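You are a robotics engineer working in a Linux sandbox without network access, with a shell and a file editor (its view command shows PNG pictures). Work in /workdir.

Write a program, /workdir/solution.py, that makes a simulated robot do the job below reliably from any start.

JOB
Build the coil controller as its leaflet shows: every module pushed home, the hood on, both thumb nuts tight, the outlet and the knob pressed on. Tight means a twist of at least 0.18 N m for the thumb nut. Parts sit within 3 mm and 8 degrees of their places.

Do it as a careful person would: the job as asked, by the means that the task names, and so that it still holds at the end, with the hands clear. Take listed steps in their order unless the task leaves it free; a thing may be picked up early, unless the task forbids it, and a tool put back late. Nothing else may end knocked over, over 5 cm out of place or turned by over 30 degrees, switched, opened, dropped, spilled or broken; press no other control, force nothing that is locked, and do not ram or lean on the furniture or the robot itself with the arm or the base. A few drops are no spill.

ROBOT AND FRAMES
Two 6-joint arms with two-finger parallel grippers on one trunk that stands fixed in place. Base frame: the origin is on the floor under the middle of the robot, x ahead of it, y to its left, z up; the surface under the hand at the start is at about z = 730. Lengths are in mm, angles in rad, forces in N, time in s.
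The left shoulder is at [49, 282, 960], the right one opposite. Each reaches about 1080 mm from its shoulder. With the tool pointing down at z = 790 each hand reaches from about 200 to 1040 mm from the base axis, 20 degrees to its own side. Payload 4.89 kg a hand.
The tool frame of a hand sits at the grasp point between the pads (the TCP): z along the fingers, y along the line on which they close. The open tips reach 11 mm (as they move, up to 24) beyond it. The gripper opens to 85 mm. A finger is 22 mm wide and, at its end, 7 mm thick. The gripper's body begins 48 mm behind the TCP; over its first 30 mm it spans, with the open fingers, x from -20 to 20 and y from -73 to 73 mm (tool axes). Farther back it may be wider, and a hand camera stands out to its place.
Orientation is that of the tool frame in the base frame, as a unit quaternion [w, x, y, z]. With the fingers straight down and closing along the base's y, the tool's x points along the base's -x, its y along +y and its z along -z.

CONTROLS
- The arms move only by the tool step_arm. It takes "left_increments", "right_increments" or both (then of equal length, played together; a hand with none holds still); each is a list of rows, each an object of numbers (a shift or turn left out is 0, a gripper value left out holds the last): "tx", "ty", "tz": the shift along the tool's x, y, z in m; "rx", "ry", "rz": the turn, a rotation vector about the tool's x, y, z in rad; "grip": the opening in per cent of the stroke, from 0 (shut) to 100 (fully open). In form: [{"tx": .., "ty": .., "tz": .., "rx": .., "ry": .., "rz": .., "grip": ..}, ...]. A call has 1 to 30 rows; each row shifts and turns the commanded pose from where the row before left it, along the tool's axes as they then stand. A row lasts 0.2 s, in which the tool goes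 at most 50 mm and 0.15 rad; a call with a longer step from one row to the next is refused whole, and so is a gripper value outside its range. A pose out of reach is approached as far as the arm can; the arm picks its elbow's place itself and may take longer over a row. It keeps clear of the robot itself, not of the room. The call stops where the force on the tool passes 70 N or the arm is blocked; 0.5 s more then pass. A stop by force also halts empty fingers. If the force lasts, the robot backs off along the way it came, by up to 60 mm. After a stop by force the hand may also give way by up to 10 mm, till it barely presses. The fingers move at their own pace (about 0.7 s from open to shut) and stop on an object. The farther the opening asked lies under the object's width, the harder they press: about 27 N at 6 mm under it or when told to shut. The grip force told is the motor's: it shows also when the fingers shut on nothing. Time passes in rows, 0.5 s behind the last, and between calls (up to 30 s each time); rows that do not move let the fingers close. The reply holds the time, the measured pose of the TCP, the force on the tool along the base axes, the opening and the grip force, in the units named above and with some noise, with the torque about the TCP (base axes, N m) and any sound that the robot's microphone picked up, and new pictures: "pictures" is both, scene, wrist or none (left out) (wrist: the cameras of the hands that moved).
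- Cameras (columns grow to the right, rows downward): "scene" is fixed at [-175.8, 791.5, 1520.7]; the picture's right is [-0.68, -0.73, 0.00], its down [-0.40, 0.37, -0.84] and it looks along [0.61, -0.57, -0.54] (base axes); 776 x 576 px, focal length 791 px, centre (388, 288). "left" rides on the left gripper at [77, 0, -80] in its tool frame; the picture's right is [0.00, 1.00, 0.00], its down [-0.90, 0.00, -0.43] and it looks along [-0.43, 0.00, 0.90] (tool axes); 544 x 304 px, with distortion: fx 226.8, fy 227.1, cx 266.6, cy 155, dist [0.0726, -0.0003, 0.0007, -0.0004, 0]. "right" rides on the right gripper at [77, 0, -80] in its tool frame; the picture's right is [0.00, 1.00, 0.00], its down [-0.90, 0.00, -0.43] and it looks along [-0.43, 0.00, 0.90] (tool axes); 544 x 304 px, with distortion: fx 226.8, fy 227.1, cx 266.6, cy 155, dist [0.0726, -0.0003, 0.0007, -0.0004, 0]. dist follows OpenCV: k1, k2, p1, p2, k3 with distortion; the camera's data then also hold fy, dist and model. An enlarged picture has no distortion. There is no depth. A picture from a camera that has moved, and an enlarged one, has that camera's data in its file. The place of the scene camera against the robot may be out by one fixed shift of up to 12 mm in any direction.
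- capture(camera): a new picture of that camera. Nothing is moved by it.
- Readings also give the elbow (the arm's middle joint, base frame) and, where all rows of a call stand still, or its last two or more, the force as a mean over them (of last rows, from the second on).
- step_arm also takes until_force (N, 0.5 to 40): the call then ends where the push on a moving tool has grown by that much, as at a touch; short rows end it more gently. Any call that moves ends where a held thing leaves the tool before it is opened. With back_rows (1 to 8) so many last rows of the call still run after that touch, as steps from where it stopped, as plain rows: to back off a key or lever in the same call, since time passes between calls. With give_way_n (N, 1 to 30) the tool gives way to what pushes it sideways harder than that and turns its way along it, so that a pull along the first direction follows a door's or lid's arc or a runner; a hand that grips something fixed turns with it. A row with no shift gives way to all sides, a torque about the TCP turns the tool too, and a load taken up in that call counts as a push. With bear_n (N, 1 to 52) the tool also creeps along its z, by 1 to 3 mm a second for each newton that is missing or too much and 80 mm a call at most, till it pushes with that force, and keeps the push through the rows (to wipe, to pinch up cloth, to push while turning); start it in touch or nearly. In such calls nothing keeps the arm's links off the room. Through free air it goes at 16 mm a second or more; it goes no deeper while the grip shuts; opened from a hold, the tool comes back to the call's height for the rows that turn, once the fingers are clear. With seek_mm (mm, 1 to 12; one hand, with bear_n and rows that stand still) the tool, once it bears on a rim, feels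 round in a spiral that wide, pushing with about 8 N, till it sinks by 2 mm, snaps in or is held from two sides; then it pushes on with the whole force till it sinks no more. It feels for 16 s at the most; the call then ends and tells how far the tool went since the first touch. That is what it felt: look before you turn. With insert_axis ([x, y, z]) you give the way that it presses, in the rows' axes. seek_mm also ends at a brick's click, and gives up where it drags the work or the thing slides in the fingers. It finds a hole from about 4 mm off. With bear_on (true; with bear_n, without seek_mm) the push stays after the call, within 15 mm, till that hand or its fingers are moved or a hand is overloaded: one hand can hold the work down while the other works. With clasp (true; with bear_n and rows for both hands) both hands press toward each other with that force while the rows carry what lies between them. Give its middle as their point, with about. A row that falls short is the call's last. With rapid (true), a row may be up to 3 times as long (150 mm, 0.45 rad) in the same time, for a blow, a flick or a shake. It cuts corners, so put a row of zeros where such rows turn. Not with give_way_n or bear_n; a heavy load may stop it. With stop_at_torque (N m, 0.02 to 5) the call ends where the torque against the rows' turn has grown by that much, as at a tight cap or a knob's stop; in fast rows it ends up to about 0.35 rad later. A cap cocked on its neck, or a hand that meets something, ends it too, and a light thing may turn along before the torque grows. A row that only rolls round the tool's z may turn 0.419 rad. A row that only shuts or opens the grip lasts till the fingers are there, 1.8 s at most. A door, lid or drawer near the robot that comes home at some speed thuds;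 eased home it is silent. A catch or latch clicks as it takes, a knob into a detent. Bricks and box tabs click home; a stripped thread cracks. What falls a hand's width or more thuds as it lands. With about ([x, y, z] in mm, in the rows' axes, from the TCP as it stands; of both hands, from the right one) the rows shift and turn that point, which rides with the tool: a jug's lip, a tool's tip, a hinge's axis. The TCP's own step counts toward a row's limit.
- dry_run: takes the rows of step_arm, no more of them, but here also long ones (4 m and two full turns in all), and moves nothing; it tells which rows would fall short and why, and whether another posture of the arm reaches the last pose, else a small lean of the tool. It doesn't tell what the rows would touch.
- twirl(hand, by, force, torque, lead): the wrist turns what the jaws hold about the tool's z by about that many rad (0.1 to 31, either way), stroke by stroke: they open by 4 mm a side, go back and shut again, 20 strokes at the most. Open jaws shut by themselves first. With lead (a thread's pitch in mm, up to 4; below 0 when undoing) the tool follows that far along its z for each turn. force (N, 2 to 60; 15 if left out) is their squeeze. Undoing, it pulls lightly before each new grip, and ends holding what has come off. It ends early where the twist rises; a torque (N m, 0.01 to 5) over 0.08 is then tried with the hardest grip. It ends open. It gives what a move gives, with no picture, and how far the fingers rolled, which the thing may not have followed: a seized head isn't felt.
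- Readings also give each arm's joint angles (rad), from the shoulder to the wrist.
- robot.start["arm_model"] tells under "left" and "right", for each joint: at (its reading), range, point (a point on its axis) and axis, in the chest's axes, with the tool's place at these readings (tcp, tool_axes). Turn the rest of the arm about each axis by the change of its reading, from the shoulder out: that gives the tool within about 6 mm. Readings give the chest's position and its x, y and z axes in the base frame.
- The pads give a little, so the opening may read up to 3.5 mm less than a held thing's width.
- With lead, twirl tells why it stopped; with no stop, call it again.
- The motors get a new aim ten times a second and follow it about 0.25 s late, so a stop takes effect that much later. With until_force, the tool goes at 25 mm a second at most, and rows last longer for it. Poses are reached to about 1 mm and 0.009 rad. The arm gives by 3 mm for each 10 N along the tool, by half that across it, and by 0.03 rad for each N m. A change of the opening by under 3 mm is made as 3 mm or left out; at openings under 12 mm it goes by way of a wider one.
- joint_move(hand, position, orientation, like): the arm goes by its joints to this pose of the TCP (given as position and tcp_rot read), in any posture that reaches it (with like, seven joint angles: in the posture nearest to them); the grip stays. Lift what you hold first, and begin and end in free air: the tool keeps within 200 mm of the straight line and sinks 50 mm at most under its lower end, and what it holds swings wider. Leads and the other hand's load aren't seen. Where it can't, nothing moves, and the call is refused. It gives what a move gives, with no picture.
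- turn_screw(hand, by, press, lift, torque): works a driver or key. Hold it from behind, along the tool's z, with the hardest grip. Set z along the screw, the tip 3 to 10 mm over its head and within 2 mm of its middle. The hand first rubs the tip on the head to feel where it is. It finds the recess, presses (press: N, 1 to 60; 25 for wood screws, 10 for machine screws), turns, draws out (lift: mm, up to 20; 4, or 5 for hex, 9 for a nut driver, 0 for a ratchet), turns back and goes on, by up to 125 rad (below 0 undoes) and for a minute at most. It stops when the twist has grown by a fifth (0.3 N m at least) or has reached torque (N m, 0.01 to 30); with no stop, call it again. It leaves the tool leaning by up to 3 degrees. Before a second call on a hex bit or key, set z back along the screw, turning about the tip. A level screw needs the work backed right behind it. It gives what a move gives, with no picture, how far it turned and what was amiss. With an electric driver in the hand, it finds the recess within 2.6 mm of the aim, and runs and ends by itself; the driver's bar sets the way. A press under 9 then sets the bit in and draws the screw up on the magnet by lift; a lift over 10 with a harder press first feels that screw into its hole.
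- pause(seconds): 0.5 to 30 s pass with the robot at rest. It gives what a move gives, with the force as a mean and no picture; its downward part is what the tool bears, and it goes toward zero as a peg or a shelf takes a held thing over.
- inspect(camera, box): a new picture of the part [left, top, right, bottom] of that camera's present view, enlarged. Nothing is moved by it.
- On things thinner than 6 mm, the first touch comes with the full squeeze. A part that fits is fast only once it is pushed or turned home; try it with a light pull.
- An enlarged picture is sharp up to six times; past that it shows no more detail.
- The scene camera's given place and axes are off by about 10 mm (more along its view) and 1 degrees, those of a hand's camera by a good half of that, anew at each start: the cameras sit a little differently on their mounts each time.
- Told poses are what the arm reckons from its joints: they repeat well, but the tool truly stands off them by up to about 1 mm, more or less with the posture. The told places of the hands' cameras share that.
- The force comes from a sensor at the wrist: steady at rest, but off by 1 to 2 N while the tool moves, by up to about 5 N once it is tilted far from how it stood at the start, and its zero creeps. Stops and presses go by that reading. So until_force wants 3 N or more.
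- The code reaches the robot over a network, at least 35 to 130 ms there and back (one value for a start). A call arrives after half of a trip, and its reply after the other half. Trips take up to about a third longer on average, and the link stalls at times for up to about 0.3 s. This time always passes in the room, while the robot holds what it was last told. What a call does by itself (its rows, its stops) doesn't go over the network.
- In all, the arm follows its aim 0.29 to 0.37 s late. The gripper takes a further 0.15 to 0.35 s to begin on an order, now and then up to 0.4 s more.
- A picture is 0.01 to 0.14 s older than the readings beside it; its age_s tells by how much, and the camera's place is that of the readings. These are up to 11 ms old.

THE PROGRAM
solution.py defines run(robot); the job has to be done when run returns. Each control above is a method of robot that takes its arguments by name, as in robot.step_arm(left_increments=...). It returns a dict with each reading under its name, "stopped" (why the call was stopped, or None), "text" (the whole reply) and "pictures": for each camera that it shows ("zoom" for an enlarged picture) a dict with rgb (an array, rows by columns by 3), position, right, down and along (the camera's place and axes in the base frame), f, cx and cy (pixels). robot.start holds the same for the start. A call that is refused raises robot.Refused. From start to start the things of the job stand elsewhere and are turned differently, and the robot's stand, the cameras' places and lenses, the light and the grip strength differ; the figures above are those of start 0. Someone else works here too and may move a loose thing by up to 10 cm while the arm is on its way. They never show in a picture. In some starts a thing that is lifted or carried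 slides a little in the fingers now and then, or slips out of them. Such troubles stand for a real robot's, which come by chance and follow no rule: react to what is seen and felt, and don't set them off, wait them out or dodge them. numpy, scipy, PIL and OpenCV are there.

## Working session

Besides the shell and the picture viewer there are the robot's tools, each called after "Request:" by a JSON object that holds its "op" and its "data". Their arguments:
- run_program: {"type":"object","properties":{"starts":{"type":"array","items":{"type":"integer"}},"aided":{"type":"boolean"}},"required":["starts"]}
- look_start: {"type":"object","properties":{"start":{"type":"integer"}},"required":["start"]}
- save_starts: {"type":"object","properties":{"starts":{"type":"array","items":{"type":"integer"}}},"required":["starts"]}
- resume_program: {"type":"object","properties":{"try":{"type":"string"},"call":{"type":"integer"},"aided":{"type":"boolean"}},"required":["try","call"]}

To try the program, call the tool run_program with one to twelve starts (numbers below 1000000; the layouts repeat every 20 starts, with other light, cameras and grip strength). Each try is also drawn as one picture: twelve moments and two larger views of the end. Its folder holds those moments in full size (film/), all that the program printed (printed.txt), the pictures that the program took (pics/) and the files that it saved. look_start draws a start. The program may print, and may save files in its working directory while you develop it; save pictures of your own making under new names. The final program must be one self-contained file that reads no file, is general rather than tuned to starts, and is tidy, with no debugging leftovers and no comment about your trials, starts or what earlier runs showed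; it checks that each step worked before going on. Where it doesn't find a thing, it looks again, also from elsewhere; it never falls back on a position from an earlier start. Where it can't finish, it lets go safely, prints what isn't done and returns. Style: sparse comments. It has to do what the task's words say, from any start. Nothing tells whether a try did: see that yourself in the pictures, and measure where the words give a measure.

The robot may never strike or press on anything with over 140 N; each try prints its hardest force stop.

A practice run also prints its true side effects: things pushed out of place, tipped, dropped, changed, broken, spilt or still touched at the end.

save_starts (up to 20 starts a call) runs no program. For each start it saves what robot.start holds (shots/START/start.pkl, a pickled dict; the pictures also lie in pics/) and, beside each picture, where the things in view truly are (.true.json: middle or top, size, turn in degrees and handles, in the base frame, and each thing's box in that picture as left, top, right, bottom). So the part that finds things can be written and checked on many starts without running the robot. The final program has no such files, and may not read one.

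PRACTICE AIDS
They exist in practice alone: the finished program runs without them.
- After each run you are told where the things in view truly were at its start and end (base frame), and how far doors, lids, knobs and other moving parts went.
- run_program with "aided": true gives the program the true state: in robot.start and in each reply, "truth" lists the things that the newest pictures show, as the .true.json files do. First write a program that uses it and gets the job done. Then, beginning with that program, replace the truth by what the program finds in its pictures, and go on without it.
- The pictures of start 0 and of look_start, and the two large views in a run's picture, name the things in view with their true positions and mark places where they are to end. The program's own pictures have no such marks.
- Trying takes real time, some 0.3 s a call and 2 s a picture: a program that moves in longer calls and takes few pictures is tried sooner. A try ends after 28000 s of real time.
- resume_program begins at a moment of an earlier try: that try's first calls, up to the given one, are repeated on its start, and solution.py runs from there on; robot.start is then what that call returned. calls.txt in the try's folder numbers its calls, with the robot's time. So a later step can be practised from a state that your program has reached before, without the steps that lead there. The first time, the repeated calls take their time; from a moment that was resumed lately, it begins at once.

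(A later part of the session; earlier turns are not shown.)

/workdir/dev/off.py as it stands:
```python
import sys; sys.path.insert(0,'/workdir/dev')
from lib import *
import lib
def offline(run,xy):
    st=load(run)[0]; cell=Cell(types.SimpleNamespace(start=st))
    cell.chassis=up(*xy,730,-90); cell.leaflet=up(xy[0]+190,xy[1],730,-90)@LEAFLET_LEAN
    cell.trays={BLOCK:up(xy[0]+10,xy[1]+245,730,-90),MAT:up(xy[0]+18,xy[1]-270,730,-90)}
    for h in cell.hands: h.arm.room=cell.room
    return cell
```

```bash
cd /workdir && cat src/h_job.py; cat /tmp/fake.py
```

```text
# ---------------------------------------------------------------- handling parts

def pick(cell, part, hand, grasp):
    kind = part.kind
    hand.travel(part.T @ grasp.tool @ shift(z=-50), grasp.opening)
    view, others = hand.shoot(part.place, 2 * kind.size[0] + 60), cell.near(part.place, part)
    fits = [fit(kind.shape, T, [view], (1.5, 1, 0.7, 0.5), (1, 1, 1, 0.01, 0.01, 0.01), others=others)
            for T in (part.T, snap(kind.shape, part.T, view, 10, 2, others))]
    score, T = best((support(kind.shape, T, [view], others), T) for T in fits)[0]
    moved, part.T = norm((T - part.T)[:3, 3]), None
    keep(f'pick {kind.name}', [view], kind.shape, T, others)  #dbg
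    note('pick', kind.name, moved, support(kind.shape, T, [view], others), likeness(kind, T, [view], others))  #dbg
    if moved > 3.5 or score < 0.45 or likeness(kind, T, [view], others) < kind.share / 2:
        raise Failed(f'the {kind.name} is no longer where it was')
    goal = T @ grasp.tool
    part.tried.append(grasp.manner)
    if not hand.feel(goal, 5):
        note('touched', twist(inv(goal) @ hand.T))  #dbg
        if hand.miss(goal) > 3:
            hand.play([goal @ shift(z=-50)], step=15)
            raise Failed(f'the fingers met something at the {kind.name}')
        hand.play([hand.T @ shift(z=-1)], still=1)
    hand.take(part, T, grasp)
    note('took', hand.gap, twist(inv(goal) @ hand.T))  #dbg
    hand.held, part.origin = inv(grasp.tool), goal


def put_down(cell, hand):
    """Sets the load on a free spot of the table; the hood goes back to where it came from."""
    part = hand.load
    if part.kind is HOOD:
        goal = part.origin
    else:
        goal = pose(R=rot(attitude(hand.T[:3, :3])[1] * Z) @ DOWN)
        goal = shift(z=TABLE + 0.5 - apply(goal, hand.points('corners'))[:, 2].min()) @ goal
        cloud = cell.cloud()[::5, :2]
        spots = grid(np.arange(400, cell.chassis[0, 3] + 61, 20), cell.chassis[1, 3] + np.arange(-360, 441, 20))
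        spots = spots[hand.side * spots[:, 1] > -80]
        room = np.array([np.linalg.norm(cloud - p, axis=1).min() for p in spots])
        score = np.minimum(room, 85) - 0.1 * np.linalg.norm(spots - hand.T[:2, 3], axis=1)
        goals = [shift(*spots[k]) @ goal for k in np.argsort(-score)]
        goal = next(filter(hand.arm.reaches, goals), goals[0])
    hand.travel(shift(z=14) @ goal)
    hand.feel(shift(z=-0.5) @ goal, 4, 3)
    T = hand.T @ hand.held
    part.place, part.pins, part.moves = part.kind.centre(T), T[:3, 0], part.moves + 1
    hand.let_go()


def sight(hand, views, others=(), spin=True):
    """Measures how the load sits in the hand."""
    kind = hand.load.kind
    T = remeasure(kind, hand.T @ hand.held, hand.T, views, others, spin)
    keep(f'sight {kind.name}', views, kind.shape, T, others)  #dbg
    note('sight', kind.name, twist(inv(hand.T) @ T @ inv(hand.held)), np.array([support(kind.shape, T, [v], others) for v in views]))  #dbg
    if support(kind.shape, T, views, others) < 0.35:
        raise Failed(f'the {kind.name} does not sit in the fingers as it should')
    hand.held = inv(hand.T) @ T


def meeting(cell, giver, theirs):
    """A pose of the load in front of the robot at which the other hand reaches it, too."""
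    mine, cloud = inv(giver.held), cell.cloud()
    local = frame(mine[:3, 2] + theirs[:3, 2] - 0.02 * mine[:3, 0], mine[:3, 2] - theirs[:3, 2])
    for up, yaw, x in itertools.product((15, 70, 130), (0, 0.4, -0.4, 0.8, -0.8), (450, 540, 390)):
        T = pose((x, 0, TRAVEL + up), frame(-Z, rot(yaw * Z) @ (-giver.side * Y)) @ local.T)
        T = T @ shift(*-giver.load.kind.middle)
        tools = ((giver, T @ mine), (giver.other, T @ theirs), (giver.other, T @ theirs @ shift(z=-80)))
        if all(hand.arm.reaches(tool) and hand.clearance(tool, cloud) > 22 for hand, tool in tools):
            return T
    raise Failed('the hands cannot meet')


def hand_over(cell, giver):
    part, taker = giver.load, giver.other
    options = list(top_grasps(cell, part, taker, DEPTHS + (8, 6.5)))

    def choose(options):
        grasp = partner(options, giver.solid, inv(giver.held))[1]
        if grasp is None:
            raise Failed(f'the {part.kind.name} leaves no room for the other hand')
        return grasp

    grasp = choose(options)
    T = meeting(cell, giver, grasp.tool)
    giver.travel(T @ inv(giver.held))
    taker.travel(T @ grasp.tool @ shift(z=-60), 50, beside=True)
    views = [hand.shoot(part.kind.centre(T), 110) for hand in (giver, taker)]
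    views[0].blockers, views[1].blockers = [(taker.solid, taker.T)], [(giver.solid, giver.T)]
    sight(giver, views)
    T = giver.T @ giver.held
    grasp = choose([(cost + norm(twist(inv(taker.T) @ T @ g.tool)[3:]), g) for cost, g in options])
    goal = T @ grasp.tool
    taker.play([goal @ shift(z=-60), goal @ shift(z=-grasp.depth - 8)], step=15, grip=grasp.opening, still=2)
    if not taker.feel(goal, 4, 3):
        note('touched', twist(inv(goal) @ taker.T))  #dbg
        if taker.miss(goal) > max(2, grasp.depth - 7):
            taker.play([goal @ shift(z=-60)], step=15)
            raise Failed('the hands got in each other\'s way')
    taker.take(part, T, grasp)
    note('taken over', taker.gap, grasp.depth, twist(inv(goal) @ taker.T), _CALLS[-1][2][taker.name + '_force'])  #dbg
    giver.let_go()
    giver.play([shift(y=70 * giver.side, z=30) @ giver.T], step=30)


# ---------------------------------------------------------------- fitting parts

def watch(cell, hand, part, T, width):
    """Views of the part at T from this hand and from the other, and whether they could be tied to the chassis."""
    watcher, big = hand.other, part.kind is HOOD
    place, width = (T[:3, 3] + cell.seat(part)[:3, 3]) / 2 + (22 if big else 6) * Z, 400 if big else width
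    views = [hand.shoot(place, width), watcher.look(place, width, 380 if big else 320, 1.05, 2.4 * watcher.side, True)]
    views[0].blockers, views[1].blockers = [(watcher.solid, watcher.T)], [(hand.solid, hand.T)]
    tied = anchor(cell, views, part, [(part.kind.shape, T)])
    if not tied: keep('lost anchor', views, cell.assembly, cell.chassis, [(part.kind.shape, T)])  #dbg
    return views, tied


def above(cell, hand, height, steady=True):
    """The tool's pose that holds the load so high over its seat; if steady, turned as the hand is by now."""
    part = hand.load
    spin = best_seat(cell, part, hand, inv(hand.held), hand.width, steady, -0.7)[1]
    if spin is None:
        raise Failed(f'the {part.kind.name} cannot be fitted as it is held')
    return cell.seat(part) @ shift(z=height) @ spin @ inv(hand.held)


def line_up(cell, hand):
    """Brings the load to just above where it begins to engage: a first look from higher up, then closer ones."""
    part, high = hand.load, True
    for look in range(7):
        goal = above(cell, hand, part.lead + (24 if high else 11), look > 0)
        if hand.miss(goal) > 45:
            hand.travel(goal)
        elif not hand.feel(goal, 6):
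            raise Failed(f'the {part.kind.name} met something above its seat')
        views, tied = watch(cell, hand, part, hand.T @ hand.held, 160 if high else 125)
        if not tied:
            hand.play([shift(z=40) @ hand.raised(hand.T)], step=20)
            find_chassis(cell, hand.other)
            high = True
            continue
        sight(hand, views, [(cell.assembly, cell.chassis)], high)
        off = hand.miss(above(cell, hand, part.lead + (24 if high else 11)))
        if not high and off < 2.5 + 0.3 * look:
            goal = above(cell, hand, part.lead + 4)
            if hand.feel(goal, 6):
                hand.settle(goal, 0.4)
                return
        high = off > 30
    raise Failed(f'the {part.kind.name} could not be lined up')


def bear(cell, hand, force, seek=False):
    """Pushes the load down, and tells how far above its seat it then is."""
    feeling = {'seek_mm': 2.5} if seek else {}
    hand.play([], still=10, bear_n=force, insert_axis=[float(v) for v in -hand.T[2, :3]], **feeling)
    left = (hand.T @ hand.held - cell.seat(hand.load))[2, 3]
    note('bear', force, left, np.array(_CALLS[-1][2][hand.name + '_force']))  #dbg
    return left


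def press(cell, hand, seek):
    """Pushes the load home, and tells whether it went."""
    part, cell.heard = hand.load, ''
    for force in (14, 26, 38):
        left = bear(cell, hand, force, seek and force == 14)
        if 'snap' in cell.heard or part.kind is HOOD and left < 1.5:
            return True
        if left > part.lead - 1.5 and force > 20:
            break
    return left < 2


def screw(cell, hand):
    """Feels the nut onto its stud and runs it down; tells whether it got on and withstands the twist."""
    part, lowest = hand.load, above(cell, hand, -1)[2, 3]
    if bear(cell, hand, 5) > part.lead - 2.5 and bear(cell, hand, 8, True) > part.lead - 2.5:
        return False
    hand.load = None
    for _ in range(6):
        stop = cell.call('twirl', hand=hand.name, by=20, force=15, torque=TIGHT, lead=PITCH)['stopped']
        note('twirl', hand.T[2, 3] - lowest - 1, hand.gap, stop)  #dbg
        if hand.T[2, 3] < lowest:
            hand.play([shift(z=lowest + 1 - hand.T[2, 3]) @ hand.T], still=1)
        if stop:
            hand.grip(0)
            if hand.gap < hand.width - 4:
                break
            start, cell.heard = hand.T, ''
            hand.play([start @ turn(0.03 * k * Z) for k in range(1, 16)], stop_at_torque=0.85 * TIGHT)
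            note('twist test', 'torque grew' in cell.heard, twist(inv(start) @ hand.T), hand.gap, _CALLS[-1][2][hand.name + '_moment'])  #dbg
            if 'torque grew' in cell.heard:
                return True
            hand.grip(hand.width + 8)
    hand.let_go(hand.width + 8)
    raise Failed('the thumb nut does not tighten')


def is_on_seat(cell, part, T, height):
    d = inv(cell.seat(part)) @ T
    along = 1 if part.kind.is_round else d[0, 0] if part.kind is HOOD else abs(d[0, 0])
    return norm(d[:2, 3]) < 2.7 and -3 < d[2, 3] < height and d[2, 2] > 0.994 and along > 0.99


def is_home(cell, part, hand):
    """Looks at the part that the hand has just let go of."""
    kind, seat = part.kind, cell.seat(part)
    views = watch(cell, hand, part, seat, 140)[0]
    others, found = [(cell.assembly, cell.chassis)], []
    for z in (0, 3, 6, part.lead):
        T = fit(kind.shape, seat @ shift(z=z), views, (2, 1.5, 1, 0.6), (2, 2, 3, 0.05, 0.05, 0.05), others=others)
        found.append((gain(kind.shape, T, views, others), T))
    T = best(found)[0][1]
    keep(f'home {kind.name}', views, kind.shape, T, others)  #dbg
    note('home', kind.name, twist(inv(cell.seat(part)) @ T), np.array([support(kind.shape, T, [v], others) for v in views]))  #dbg
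    if support(kind.shape, T, views, others) > 0.38 and is_on_seat(cell, part, T, 1.8):
        return True
    find_chassis(cell, hand)
    return False


def attempt(cell, part):
    """One go at a part; tells whether it is in its place after it."""
    if part.T is None:
        find(cell, part)
    if is_on_seat(cell, part, part.T, 1.2) and part.fast:
        return True
    engaged = is_on_seat(cell, part, part.T, part.lead - 2)
    hand, grasp, then = choose_grasp(cell, part)
    pick(cell, part, hand, grasp)
    if not engaged:
        part.fast = False
        hand.play([shift(z=20) @ hand.T], step=7)
    if then == 'move':
        put_down(cell, hand)
        return False
    if then == 'pass':
        hand_over(cell, hand)
        hand = hand.other
    part.place = part.kind.centre(cell.seat(part))
    for go in range(3):
        if go or not engaged:
            line_up(cell, hand)
            hand.feel(above(cell, hand, 0), 4, 2)
            note('contact', twist(inv(above(cell, hand, 0)) @ hand.T))  #dbg
        part.fast = screw(cell, hand) if part.kind is NUT else press(cell, hand, go == 2)
        if part.fast:
            break
        hand.play([above(cell, hand, part.lead + 6)], step=5, still=1)
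    else:
        raise Failed(f'the {part.kind.name} does not go in')
    hand.let_go(hand.width + 8)
    return is_home(cell, part, hand)


def free_hands(cell):
    for hand in cell.hands:
        if not hand.load:
            hand.play([hand.raised(hand.T)], step=20)
    for hand in cell.hands:
        if hand.load:
            put_down(cell, hand)


def build(cell):
    for part in cell.parts:
        for _ in range(16):
            try:
                free_hands(cell)
                part.fitted = attempt(cell, part)
            except Lost:
                raise
            except (Failed, ValueError) as trouble:
                note('EXC', _tb.format_exc()) if not isinstance(trouble, Failed) else 0  #dbg
                print(f'Trying again: {trouble}.')
                note('TROUBLE', trouble)  #dbg
                part.T = None
            if part.fitted:
                break
        else:
            raise Failed(f'the {part.kind.name} could not be fitted')
        note('FITTED', part.kind.name)  #dbg
        part.T, cell.assembly = None, cell.assembly.joined(part.kind.shape, part.seat, part.kind is HOOD)


def run(robot):
    cell = Cell(robot)
    try:
        get_bearings(cell)
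        take_stock(cell)
        build(cell)
    except (Failed, ValueError) as trouble:
        print(f'Stopped: {trouble}.')
    for step in (functools.partial(free_hands, cell), cell.left.retire, cell.right.retire):
        try:
            step()
        except Failed as trouble:
            print(f'While clearing away: {trouble}.')
    left = [part.kind.name for part in cell.parts if not part.fitted]
    print('Not done: ' + ', '.join(left) + '.' if left else 'The coil controller is built.')
import sys; sys.path.insert(0,'/workdir/dev')
from off import *
import lib
def play(self,way,step=45.,grip=None,still=0,**o):
    for T in way:
        for t in (0.5,1):
            P=between(self.T,T,t)
            a=self.arm.solve(P,self.angles[self.arm.used])
            if a is None: raise RuntimeError('no ik')
            self.angles[self.arm.used]=a
        self.T=T
    if grip is not None: self.gap=grip
    return True
Hand.play=play; Hand.shoot=lambda s,t,w:None
for xy in [(558,-120),(558,180),(608,-170),(708,-120),(708,180),(758,30),(758,-120),(758,180),(658,230)]:
    cell=offline('016_start46',xy); bad=[]; t0=time.time()
    def tr(name,f):
        try: f()
        except Failed as e: bad.append(f'{name}: {e}')
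    for h in cell.hands: tr('ov',lambda:h.look(vec(640,h.side*170,TABLE),2000,500))
    for h in cell.hands:
        place,side=cell.chassis[:3,3]+20*Z,h.side*np.pi/2
        for d,s,b in ((250, 0, -side), (250, 0.7, np.pi), (290, 0.35, side), (250, 0.2, np.pi)): tr('cal',lambda:h.look(place,260,d,s,b))
    m=cell.chassis[:3,3]
    for h in cell.hands: tr('ov2',lambda:h.look(m+h.side*250*Y,2000,500))
    for T in cell.trays.values(): tr('tray',lambda:cell.hand_for(T[:3,3]).look(T[:3,3],520,400))
    for h in cell.hands:
        for x,y in ((-90, 110), (-90, 240), (-90, 370), (120, 370), (120, 240), (120, 110)): tr(f'tile{x,h.side*y}',lambda:tile(cell,m+(x,h.side*y,0)))
    for h in cell.hands:
        for x,y in ((-150,180),(150,200),(150,380),(-100,400),(100,-0+120)):
            p=m+(x,h.side*y,10); tr(f'ex{x,h.side*y}',lambda:h.look(p,140,250)); tr(f'ex2{x,h.side*y}',lambda:h.look(p,140,205,0.5,np.pi))
    for h in cell.hands:
        for k in (0,2,3,6,8,9):
            part=cell.parts[k]; S=cell.seat(part)
            g=S@shift(z=70)@pose(R=rot((np.pi if h.side<0 else 0)*Z)@DOWN)
            tr(f'seat{k}{h.name}',lambda:h.travel(g,30)); tr(f'watch{k}{h.name}',lambda:h.other.look(S[:3,3]+20*Z,140,320,1.05,2.4*h.other.side,True))
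    for h in cell.hands: tr('retire',h.retire)
    print(xy,round(time.time()-t0),bad,flush=True)
```

```bash
cd /workdir && cat src/a_geom.py src/b_vision.py
```

```text
import copy
import functools
import itertools

import cv2
import numpy as np
from scipy.optimize import least_squares
from scipy.spatial.transform import Rotation

X, Y, Z = np.eye(3)
TABLE = 730.0


# ---------------------------------------------------------------- poses

def vec(*v):
    return np.array(v, float)


def norm(v):
    return float(np.linalg.norm(v))


def unit(v):
    return v / np.linalg.norm(v, axis=-1, keepdims=True)


def rot(v):
    return cv2.Rodrigues(np.array(v, float))[0]


def rotvec(R):
    return Rotation.from_matrix(R).as_rotvec()


def pose(p=(0, 0, 0), R=np.eye(3)):
    T = np.eye(4)
    T[:3, :3], T[:3, 3] = R, p
    return T


def shift(x=0.0, y=0.0, z=0.0):
    return pose((x, y, z))


def turn(v):
    return pose(R=rot(v))


def inv(T):
    return pose(-T[:3, :3].T @ T[:3, 3], T[:3, :3].T)


def apply(T, points):
    return np.asarray(points) @ T[:3, :3].T + T[:3, 3]


def twist(T):
    return np.r_[T[:3, 3], rotvec(T[:3, :3])]


def untwist(d):
    return pose(d[:3], rot(d[3:]))


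def between(A, B, t):
    R = A[:3, :3] @ rot(t * rotvec(A[:3, :3].T @ B[:3, :3]))
    return pose(A[:3, 3] + t * (B[:3, 3] - A[:3, 3]), R)


def heading(v):
    return float(np.arctan2(v[1], v[0]))


def angle(a, b):
    return float(np.arccos(np.clip(unit(a) @ unit(b), -1, 1)))


def wrap(a):
    return (a + np.pi) % (2 * np.pi) - np.pi


def circle(step, full=2 * np.pi):
    return np.linspace(0, full, int(np.ceil(full / step)), endpoint=False)


def grid(*axes):
    return np.stack(np.meshgrid(*axes), -1).reshape(-1, len(axes)).astype(float)


def frame(z, y):
    """Axes with this z, and a y as near as can be to the given one."""
    z = unit(z)
    x = unit(np.cross(y, z))
    return np.c_[x, np.cross(z, x), z]


# ---------------------------------------------------------------- shapes

class Shape:
    """Boxes and upright cylinders, with points along the edges that a camera can see."""

    def __init__(self, step=2.0, merge=None):
        self.step, self.merge = step, merge
        self.boxes, self.cylinders, self.sides = [], [], []
        self.points, self.tangents, self.tags = np.zeros((0, 3)), np.zeros((0, 3)), np.zeros(0, int)

    def add(self, points, tangents, tag):
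        self.points = np.r_[self.points, points]
        self.tangents = np.r_[self.tangents, np.broadcast_to(tangents, points.shape)]
        self.tags = np.r_[self.tags, np.full(len(points), tag)]
        return self

    def line(self, a, b, tag=0):
        a, b = vec(*a), vec(*b)
        n = max(1, int(norm(b - a) / self.step))
        trim = min(0.4, 1.2 / norm(b - a))
        t = np.linspace(trim, 1 - trim, n) if n > 1 else vec(0.5)
        return self.add(a + t[:, None] * (b - a), unit(b - a), tag)

    def rect(self, x, y, w, d, z, tag=0):
        c = [(x + i * w / 2, y + j * d / 2, z) for i, j in ((-1, -1), (1, -1), (1, 1), (-1, 1))]
        for k in range(4):
            self.line(c[k - 1], c[k], tag)
        return self

    def ring(self, x, y, r, z, tag=0):
        a = np.linspace(0, 2 * np.pi, max(12, int(2 * np.pi * r / self.step)), endpoint=False)
        c, s = np.cos(a), np.sin(a)
        return self.add(np.c_[x + r * c, y + r * s, z + 0 * a], np.c_[-s, c, 0 * a], tag)

    def box(self, x, y, w, d, z0, z1, tag=0, edges=True):
        self.boxes.append((vec(x, y, (z0 + z1) / 2), vec(w, d, z1 - z0) / 2))
        if edges:
            self.rect(x, y, w, d, z0, tag).rect(x, y, w, d, z1, tag)
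            for i, j in itertools.product((-w / 2, w / 2), (-d / 2, d / 2)):
                self.line((x + i, y + j, z0), (x + i, y + j, z1), tag)
        return self

    def cylinder(self, x, y, r, z0, z1, tag=0, edges=True, rims=(True, True)):
        self.cylinders.append((vec(x, y, (z0 + z1) / 2), r, (z1 - z0) / 2))
        if edges:
            self.sides.append((x, y, r, np.linspace(z0 + 1.2, z1 - 1.2, max(2, int((z1 - z0) / self.step))), tag))
            for z in itertools.compress((z0, z1), rims):
                self.ring(x, y, r, z, tag)
        return self

    def joined(self, other, at, edges):
        """A new shape: this one, and the other shifted to that place."""
        s = Shape()
        for part, (x, y, z) in ((self, (0, 0, 0)), (other, at)):
            s.boxes += [(c + (x, y, z), h) for c, h in part.boxes]
            s.cylinders += [(c + (x, y, z), r, h) for c, r, h in part.cylinders]
            if edges or part is self:
                s.sides += [(a + x, b + y, r, zs + z, tag) for a, b, r, zs, tag in part.sides]
                s.add(part.points + (x, y, z), part.tangents, 0)
        return s

    def around(self, place, radius):
        """The same solids with only the edges near this place."""
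        s, near = copy.copy(self), np.linalg.norm(self.points - place, axis=1) < radius
        s.points, s.tangents, s.tags = self.points[near], self.tangents[near], self.tags[near]
        s.sides = [side for side in self.sides if norm(vec(*side[:2], side[3][0]) - place) < radius]
        return s

    def hides(self, points, eye, margin=-0.08):
        """Which of the points have a solid between them and the eye."""
        ray = eye - points
        ray = np.where(np.abs(ray) < 1e-9, 1e-9, ray)
        hidden = np.zeros(len(points), bool)
        for c, h in self.boxes:
            a, b = (c - h - margin - points) / ray, (c + h + margin - points) / ray
            near, far = np.minimum(a, b).max(1), np.maximum(a, b).min(1)
            hidden |= (near < far) & (far > 0) & (near < 1)
        for c, r, h in self.cylinders:
            q = points - c
            aa = (ray[:, :2] ** 2).sum(1)
            mid = -(q[:, :2] * ray[:, :2]).sum(1) / aa
            square = mid ** 2 - ((q[:, :2] ** 2).sum(1) - (r + margin) ** 2) / aa
            root = np.sqrt(np.maximum(square, 0))
            a, b = (-h - margin - q[:, 2]) / ray[:, 2], (h + margin - q[:, 2]) / ray[:, 2]
            near, far = np.maximum(mid - root, np.minimum(a, b)), np.minimum(mid + root, np.maximum(a, b))
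            hidden |= (square > 0) & (near < far) & (far > 0) & (near < 1)
        return hidden

    def edges(self, eye):
        points, tangents, tags = [self.points], [self.tangents], [self.tags]
        for x, y, r, zs, tag in self.sides:
            d = eye[:2] - (x, y)
            if norm(d) > 1.5 * r:
                for a in heading(d) + vec(-1, 1) * np.arccos(r / norm(d)):
                    points.append(np.c_[x + r * np.cos(a) + 0 * zs, y + r * np.sin(a) + 0 * zs, zs])
                    tangents.append(np.tile(Z, (len(zs), 1)))
                    tags.append(np.full(len(zs), tag))
        points, tangents, tags = (np.concatenate(v) for v in (points, tangents, tags))
        seen = np.flatnonzero(~self.hides(points, eye))
        if self.merge:
            # Edges that lie behind each other count once.
            cells = np.floor(unit(points[seen] - eye) * norm(eye) / self.merge) @ (1, 1e3, 1e6)
            seen = seen[np.sort(np.unique(cells, return_index=True)[1])]
        return points[seen], tangents[seen], tags[seen]

    def distance(self, points):
        d = np.full(len(points), 1e6)
        for c, h in self.boxes:
            q = np.abs(points - c) - h
            d = np.minimum(d, np.linalg.norm(np.maximum(q, 0), axis=1) + np.minimum(q.max(1), 0))
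        for c, r, h in self.cylinders:
            q = np.c_[np.linalg.norm((points - c)[:, :2], axis=1) - r, np.abs(points[:, 2] - c[2]) - h]
            d = np.minimum(d, np.linalg.norm(np.maximum(q, 0), axis=1) + np.minimum(q.max(1), 0))
        return d

    def skin(self, step):
        """Points all over the surface."""
        def spread(h):
            return np.linspace(-h, h, int(np.ceil(2 * h / step)) + 1)
        out = []
        for c, h in self.boxes:
            g = grid(*map(spread, h))
            out.append(c + g[np.isclose(np.abs(g), h).any(1)])
        for c, r, h in self.cylinders:
            for radius in np.linspace(r, 0, int(np.ceil(r / step)) + 1):
                a = np.linspace(0, 2 * np.pi, max(8, int(2 * np.pi * radius / step)), endpoint=False)
                for z in spread(h) if radius == r else (-h, h):
                    out.append(c + np.c_[radius * np.cos(a), radius * np.sin(a), z + 0 * a])
        return np.concatenate(out)

    def surface(self):
        return self.skin(4.0)

    def corners(self):
        return self.skin(40.0)
# ---------------------------------------------------------------- pictures

MOUNT = pose((77, 0, -80.5), frame(vec(-0.4305, 0, 0.9026), vec(-0.9026, 0, -0.4305)))
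BINS = 8
HUES = {'red': (357, 13, 0.45), 'orange': (22, 11, 0.45), 'yellow': (45, 12, 0.4), 'green': (135, 30, 0.3),
        'blue': (226, 22, 0.45), 'slate': (224, 25, 0.2)}


def tip(gap):
    """How far the finger tips reach beyond the TCP."""
    return float(np.interp(gap, (0, 15, 28, 40, 55, 70, 85), (24.2, 24.2, 23.5, 22.3, 19.7, 16.1, 10.6)))


@functools.lru_cache(None)
def gripper(gap, shut=None):
    """The hand as solids; with shut, also the room that the fingers sweep to get there."""
    shut = gap if shut is None else shut
    g, t, s = gap / 2, tip(gap), Shape()
    for side in (-1, 1):
        for half, y0, y1, z0, z1 in ((11, shut / 2, g + 7, t - 38, tip(shut)), (11, g + 7, g + 13.5, t - 40, t - 6),
                                     (14, g - 2, g + 32, t - 56, t - 39), (20, 0, 55 + g / 2.4, -70, t - 56)):
            s.box(0, side * (y0 + y1) / 2, 2 * half, y1 - y0, z0, z1, edges=False)
    s.box(0, 0, 40, 148, -100, -62, edges=False).box(-44, 0, 28, 36, -130, -76, edges=False)
    return s.cylinder(0, 0, 42, -260, -86, edges=False).box(80, 0, 44, 44, -125, -76, edges=False)


def fingers(gap):
    """The part of the hand that its own camera sees."""
    g, t, s = gap / 2, tip(gap), Shape()
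    for side in (-1, 1):
        for half, y0, y1, z0, z1 in ((11, g, g + 7, t - 38, t), (11, g + 7, g + 14, t - 40, t - 5),
                                     (15, g - 1, g + 33, t - 70, t - 38)):
            s.box(0, side * (y0 + y1) / 2, 2 * half, y1 - y0, z0, z1, edges=False)
    return s


class View:
    """An undistorted picture from a hand's camera."""

    def __init__(self, rgb, focal, centre, tool, hand, gap):
        self.rgb, self.focal, self.centre, self.tool, self.hand = rgb, focal, centre, tool, hand
        self.size = vec(rgb.shape[1], rgb.shape[0])
        self.fingers, self.blockers = fingers(gap), []
        self.smooth = cv2.GaussianBlur(rgb.astype(np.float32), (0, 0), 0.9)
        gx, gy = (cv2.Sobel(self.smooth, -1, *d, scale=1 / 8) for d in ((1, 0), (0, 1)))
        self.tensor = np.dstack([(gx * gx).sum(2), (gx * gy).sum(2), (gy * gy).sum(2)])
        self.grain = max(0.5, float(np.sqrt(np.percentile(self.tensor[..., 0] + self.tensor[..., 2], 35))))
        self.maps, self.free = {}, True

    @property
    def placed(self):
        return shift(*self.hand.bias) @ self.tool

    @property
    def camera(self):
        return self.placed @ self.hand.mount

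    @property
    def eye(self):
        return self.camera[:3, 3]

    def project(self, points, camera=None):
        q = apply(inv(self.camera if camera is None else camera), points)
        return q[..., :2] / np.maximum(q[..., 2:], 1e-3) * self.focal + self.centre

    def at_height(self, uv, z):
        q = (np.asarray(uv, float) - self.centre) / self.focal
        ray = np.concatenate([q, np.ones_like(q[..., :1])], -1) @ self.camera[:3, :3].T
        return self.eye + ray * (z - self.eye[2]) / np.minimum(ray[..., 2:], -1e-3)

    def scale(self, point):
        """Pixels to a millimetre at this point."""
        return self.focal / max(apply(inv(self.camera), point)[2], 1.0)

    def shows(self, points, others=(), border=4):
        uv = self.project(points)
        seen = (uv > border).all(1) & (uv < self.size - 1 - border).all(1)
        for shape, T in ((self.fingers, self.placed), *self.blockers, *others):
            if seen.any():
                back = inv(T)
                seen[seen] = ~shape.hides(apply(back, points[seen]), apply(back, self.eye), 0.0)
        return seen

    def outline(self, shape, T, others=()):
        """The edge points of a shape in view: where on the shape, where in the picture, normals and tags."""
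        points, tangents, tags = shape.edges(apply(inv(T), self.eye))
        world = apply(T, points)
        uv = self.project(world)
        along = self.project(apply(T, points + 0.1 * tangents)) - uv
        seen = self.shows(world, others) & (np.linalg.norm(along, axis=1) > 0.025 * self.scale(T[:3, 3]))
        along = unit(along[seen])
        return points[seen], uv[seen], np.c_[-along[:, 1], along[:, 0]], tags[seen]

    def sure(self, strength):
        """From 0 to 1: how surely a gradient is an edge and not grain."""
        return strength ** 2 / (strength ** 2 + (1.2 + 1.6 * self.grain) ** 2)

    def edge_near(self, uv, normals, reach):
        """Distance along each normal to the best edge within reach, and how sure that edge is."""
        steps = np.arange(-np.ceil(reach) - 1, np.ceil(reach) + 2)
        nx, ny = normals[:, :1], normals[:, 1:]
        J = 0
        for k in (-2, 0, 2):
            x, y = uv[:, :1] + steps * nx + k * ny, uv[:, 1:] + steps * ny - k * nx
            J = J + cv2.remap(self.tensor, x.astype(np.float32), y.astype(np.float32), cv2.INTER_LINEAR) / 3
        across = np.maximum(J[..., 0] * nx ** 2 + 2 * J[..., 1] * nx * ny + J[..., 2] * ny ** 2, 0)
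        g = np.sqrt(across)
        clean = np.maximum(g - np.sqrt(np.maximum(J[..., 0] + J[..., 2] - across, 0)), 0)[:, 1:-1]
        clean *= (g[:, 1:-1] >= g[:, 2:]) & (g[:, 1:-1] > g[:, :-2])
        worth = self.sure(clean) * (1 + 0.25 * np.log1p(clean)) * np.exp(-0.5 * (steps[1:-1] / (0.8 * reach)) ** 2)
        i, k = np.arange(len(uv)), np.argmax(worth, 1)
        a, b, c = g[i, k], g[i, k + 1], g[i, k + 2]
        return steps[k + 1] + np.clip(0.5 * (a - c) / np.minimum(a - 2 * b + c, -1e-6), -1, 1), self.sure(clean[i, k])

    def edge_maps(self, slack):
        """For each edge direction: how near every pixel is to such an edge."""
        if slack not in self.maps:
            J, maps = self.tensor, []
            x, y = np.meshgrid(*(np.arange(n, dtype=np.float32) for n in self.size.astype(int)))
            for a in np.arange(BINS) * np.pi / BINS:
                c, s = np.float32(np.cos(a)), np.float32(np.sin(a))
                across = np.maximum(J[..., 0] * c * c + 2 * J[..., 1] * c * s + J[..., 2] * s * s, 0)
                g = np.sqrt(across)
                clean = np.maximum(g - np.sqrt(np.maximum(J[..., 0] + J[..., 2] - across, 0)), 0)
                clean *= self.free
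                for k in (-1, 1):
                    clean *= g >= cv2.remap(g, x + k * c, y + k * s, cv2.INTER_LINEAR)
                wide = cv2.dilate(self.sure(clean).astype(np.float32),
                                  cv2.getStructuringElement(cv2.MORPH_ELLIPSE, (2 * slack + 1,) * 2))
                wide = cv2.GaussianBlur(wide, (0, 0), 0.3 + 0.5 * slack)
                maps.append((wide - 0.5 * cv2.blur(wide, (12 * slack + 1,) * 2))[::slack, ::slack].copy())
            self.maps[slack] = np.array(maps)
        return self.maps[slack]

    def votes(self, uv, normals, reach, slack):
        """The edge support of these points for every shift of them within reach, in steps of slack pixels."""
        rx, ry = (int(np.ceil(min(reach, n / 2) / slack)) for n in self.size)
        if (slack, rx, ry) not in self.maps:
            self.maps[slack, rx, ry] = [np.pad(m, ((ry, ry + 1), (rx, rx + 1))) for m in self.edge_maps(slack)]
        maps = self.maps[slack, rx, ry]
        bins = np.round(np.arctan2(normals[:, 1], normals[:, 0]) / np.pi * BINS).astype(int) % BINS
        total = np.zeros((2 * ry + 1, 2 * rx + 1), np.float32)
        for (x, y), k in zip(np.round(uv / slack).astype(int).tolist(), bins.tolist()):
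            total += maps[k][y:y + 2 * ry + 1, x:x + 2 * rx + 1]
        return total / max(len(uv), 1)

    def agreement(self, points, tangents, slack):
        """The edge support of rows of points."""
        uv = self.project(points)
        along = self.project(points + tangents) - uv
        bins = np.round(np.arctan2(along[..., 0], -along[..., 1]) / np.pi * BINS).astype(int) % BINS
        x, y = np.moveaxis(np.clip(uv, 0, self.size - 1).astype(int) // slack, -1, 0)
        return (self.edge_maps(slack)[bins, y, x] * ((uv > 0) & (uv < self.size)).all(-1)).mean(-1)

    def cover(self, others):
        """Leaves the fingers and these things out of all searches."""
        us, vs = (np.arange(0, n, 4) + 1.5 for n in self.size)
        free = self.shows(self.at_height(grid(us, vs), TABLE + 1), others, -9).reshape(len(vs), len(us))
        self.free = cv2.resize(cv2.erode(free.astype(np.uint8), None), self.rgb.shape[1::-1], interpolation=0) > 0
        self.forget()

    def forget(self):
        self.maps = {}

    def hsv(self):
        return cv2.cvtColor(self.smooth * self.hand.balance / 255, cv2.COLOR_RGB2HSV)

    def coloured(self, hue):
        h, s, v = self.hsv.transpose(2, 0, 1)
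        if hue is None:
            return (s < 0.3) | (s * v < 0.06)
        middle, width, least = HUES[hue]
        return (np.abs((h - middle + 180) % 360 - 180) < width) & (s > least) & (s * v > 0.1 * least)

    def pick(self, picture, points):
        x, y = np.round(self.project(points)).astype(int).T
        return picture[np.clip(y, 0, picture.shape[0] - 1), np.clip(x, 0, picture.shape[1] - 1)]

    def blobs(self, hue, area, z):
        """Places at that height with at least so many square millimetres of this hue, the largest first."""
        _, _, stats, middles = cv2.connectedComponentsWithStats((self.coloured(hue) & self.free).astype(np.uint8))
        places = [self.at_height(middles[k], z) for k in 1 + np.argsort(-stats[1:, 4])[:12]]
        return [p for p, n in zip(places, -np.sort(-stats[1:, 4])) if n > area * self.scale(p) ** 2]


# ---------------------------------------------------------------- fitting shapes to pictures

def snaps(shape, T, view, reach, slack=2, others=(), count=1):
    """Slides the shape level to where its edges fit best: so many poses, each with its score."""
    points, uv, normals, _ = view.outline(shape, T, others)
    if len(points) < 8:
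        return [(0.0, T)]
    middle, some = apply(T, points.mean(0)), slice(None, None, 1 + len(points) // 160)
    total = view.votes(uv[some], normals[some], 8 * np.ceil(reach * view.scale(T[:3, 3]) / 8), slack)
    found, apart = [], int(15 * view.scale(middle) / slack) + 1
    for _ in range(count):
        y, x = np.unravel_index(np.argmax(total), total.shape)
        uv = view.project(middle) + slack * (vec(x, y) - (vec(*total.shape[::-1]) - 1) / 2)
        found.append((float(total[y, x]), shift(*(view.at_height(uv, middle[2]) - middle)) @ T))
        total[max(0, y - apart):y + apart, max(0, x - apart):x + apart] = -1
    return found


def snap(shape, T, view, reach, slack=2, others=()):
    return snaps(shape, T, view, reach, slack, others)[0][1]


def best(scored, count=1):
    return sorted(scored, key=lambda item: -item[0])[:count]


def edge_rows(shape, T, view, reach, others=()):
    """For each edge point: its miss in pixels, how that changes with a twist of T, and a weight."""
    points, uv, normals, _ = view.outline(shape, T, others)
    if not len(points):
        return np.zeros(0), np.zeros((0, 6)), np.zeros(0), np.zeros(0)
    reach = max(2.0, reach * view.scale(T[:3, 3]))
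    miss, weight = view.edge_near(uv, normals, reach)
    local = inv(view.camera) @ T
    q = apply(local, points)
    g = np.c_[normals, -(normals * q[:, :2]).sum(1) / q[:, 2]] * view.focal / q[:, 2:]
    g = g @ local[:3, :3]
    return miss, np.c_[g, np.cross(points, g)], weight, np.full(len(miss), max(0.8, reach / 3))


def robust_step(miss, J, weight, width, stiffness, pull):
    step = np.zeros(J.shape[1])
    for k in (2, 1, 1, 1, 1):
        w = weight / (1 + ((miss - J @ step) / (k * width)) ** 2) ** 2 / (4 * width ** 2)
        step = np.linalg.solve(J.T @ (J * w[:, None]) + stiffness, J.T @ (w * miss) + stiffness @ pull)
    return step


def fit(shape, T, views, reaches=(2.5, 1.5, 1.0, 0.6, 0.4), loose=(5, 5, 5, 0.2, 0.2, 0.2), others=()):
    """Draws the shape's edges onto those in the pictures; loose is how far it may leave T, in its own axes."""
    prior, stiffness = T, np.diag(1 / np.array(loose, float) ** 2)
    for reach in reaches:
        rows = [np.concatenate(c) for c in zip(*(edge_rows(shape, T, v, reach, others) for v in views))]
        T = T @ untwist(robust_step(*rows, stiffness, twist(inv(T) @ prior)))
    return T


def support(shape, T, views, others=(), tag=None, slack=0.45):
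    """The share of the shape's edge points in view that lie on an edge."""
    total, count = 0.0, 0
    for view in views:
        _, uv, normals, tags = view.outline(shape, T, others)
        if tag is not None:
            uv, normals = uv[tags == tag], normals[tags == tag]
        if len(uv):
            width = max(1.0, slack * view.scale(T[:3, 3]))
            miss, weight = view.edge_near(uv, normals, max(2.0, 1.5 * width))
            total, count = total + (weight * np.exp(-0.5 * (miss / width) ** 2)).sum(), count + len(uv)
    return total / (count + 4)


def solve_mount(shape, T, views):
    """Sets the camera's mount to the one that best explains views from several sides, and gives the shape's pose."""
    def misses(x):
        mount, P = MOUNT @ untwist(x[:6]), T @ untwist(x[6:])
        rows = [root @ twist(inv(tool @ mount @ local) @ P) for tool, local, root in seen]
        return np.concatenate(rows + [x / (6, 6, 8, 0.012, 0.012, 0.012, 30, 30, 8, 0.003, 0.003, 0.1)])

    for reach, slack in ((32, 3), (8, 2)):
        seen = []
        for view in views:
            tries = best([x for a in np.linspace(-1, 1, 7) * reach / 400 for dz in (-reach / 4, 0, reach / 4)
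                          for x in snaps(shape, T @ pose(dz * Z, rot(a * Z)), view, reach, slack)], 2)
            tries = [fit(shape, P, [view], (2.5, 2, 1.5, 1, 1, 0.6, 0.5), (10, 10, 10, 0.03, 0.03, 0.03))
                     for _, P in tries]
            score, P = best((support(shape, P, [view]), P) for P in tries)[0]
            if score > 0.62:
                miss, J, weight, width = edge_rows(shape, P, view, 0.5)
                w = weight / (1 + (miss / width) ** 2) ** 2
                spread = np.linalg.inv(J.T @ (J * w[:, None]) + 1e-3 * np.eye(6))
                spread += np.diag(vec(0.2, 0.2, 0.2, 0.001, 0.001, 0.001) ** 2)
                seen.append((view.placed, inv(view.camera) @ P, np.linalg.cholesky(np.linalg.inv(spread)).T))
        x = least_squares(misses, np.zeros(12), loss='soft_l1', x_scale='jac').x
        views[0].hand.mount, T = MOUNT @ untwist(x[:6]), T @ untwist(x[6:])
    return T
```

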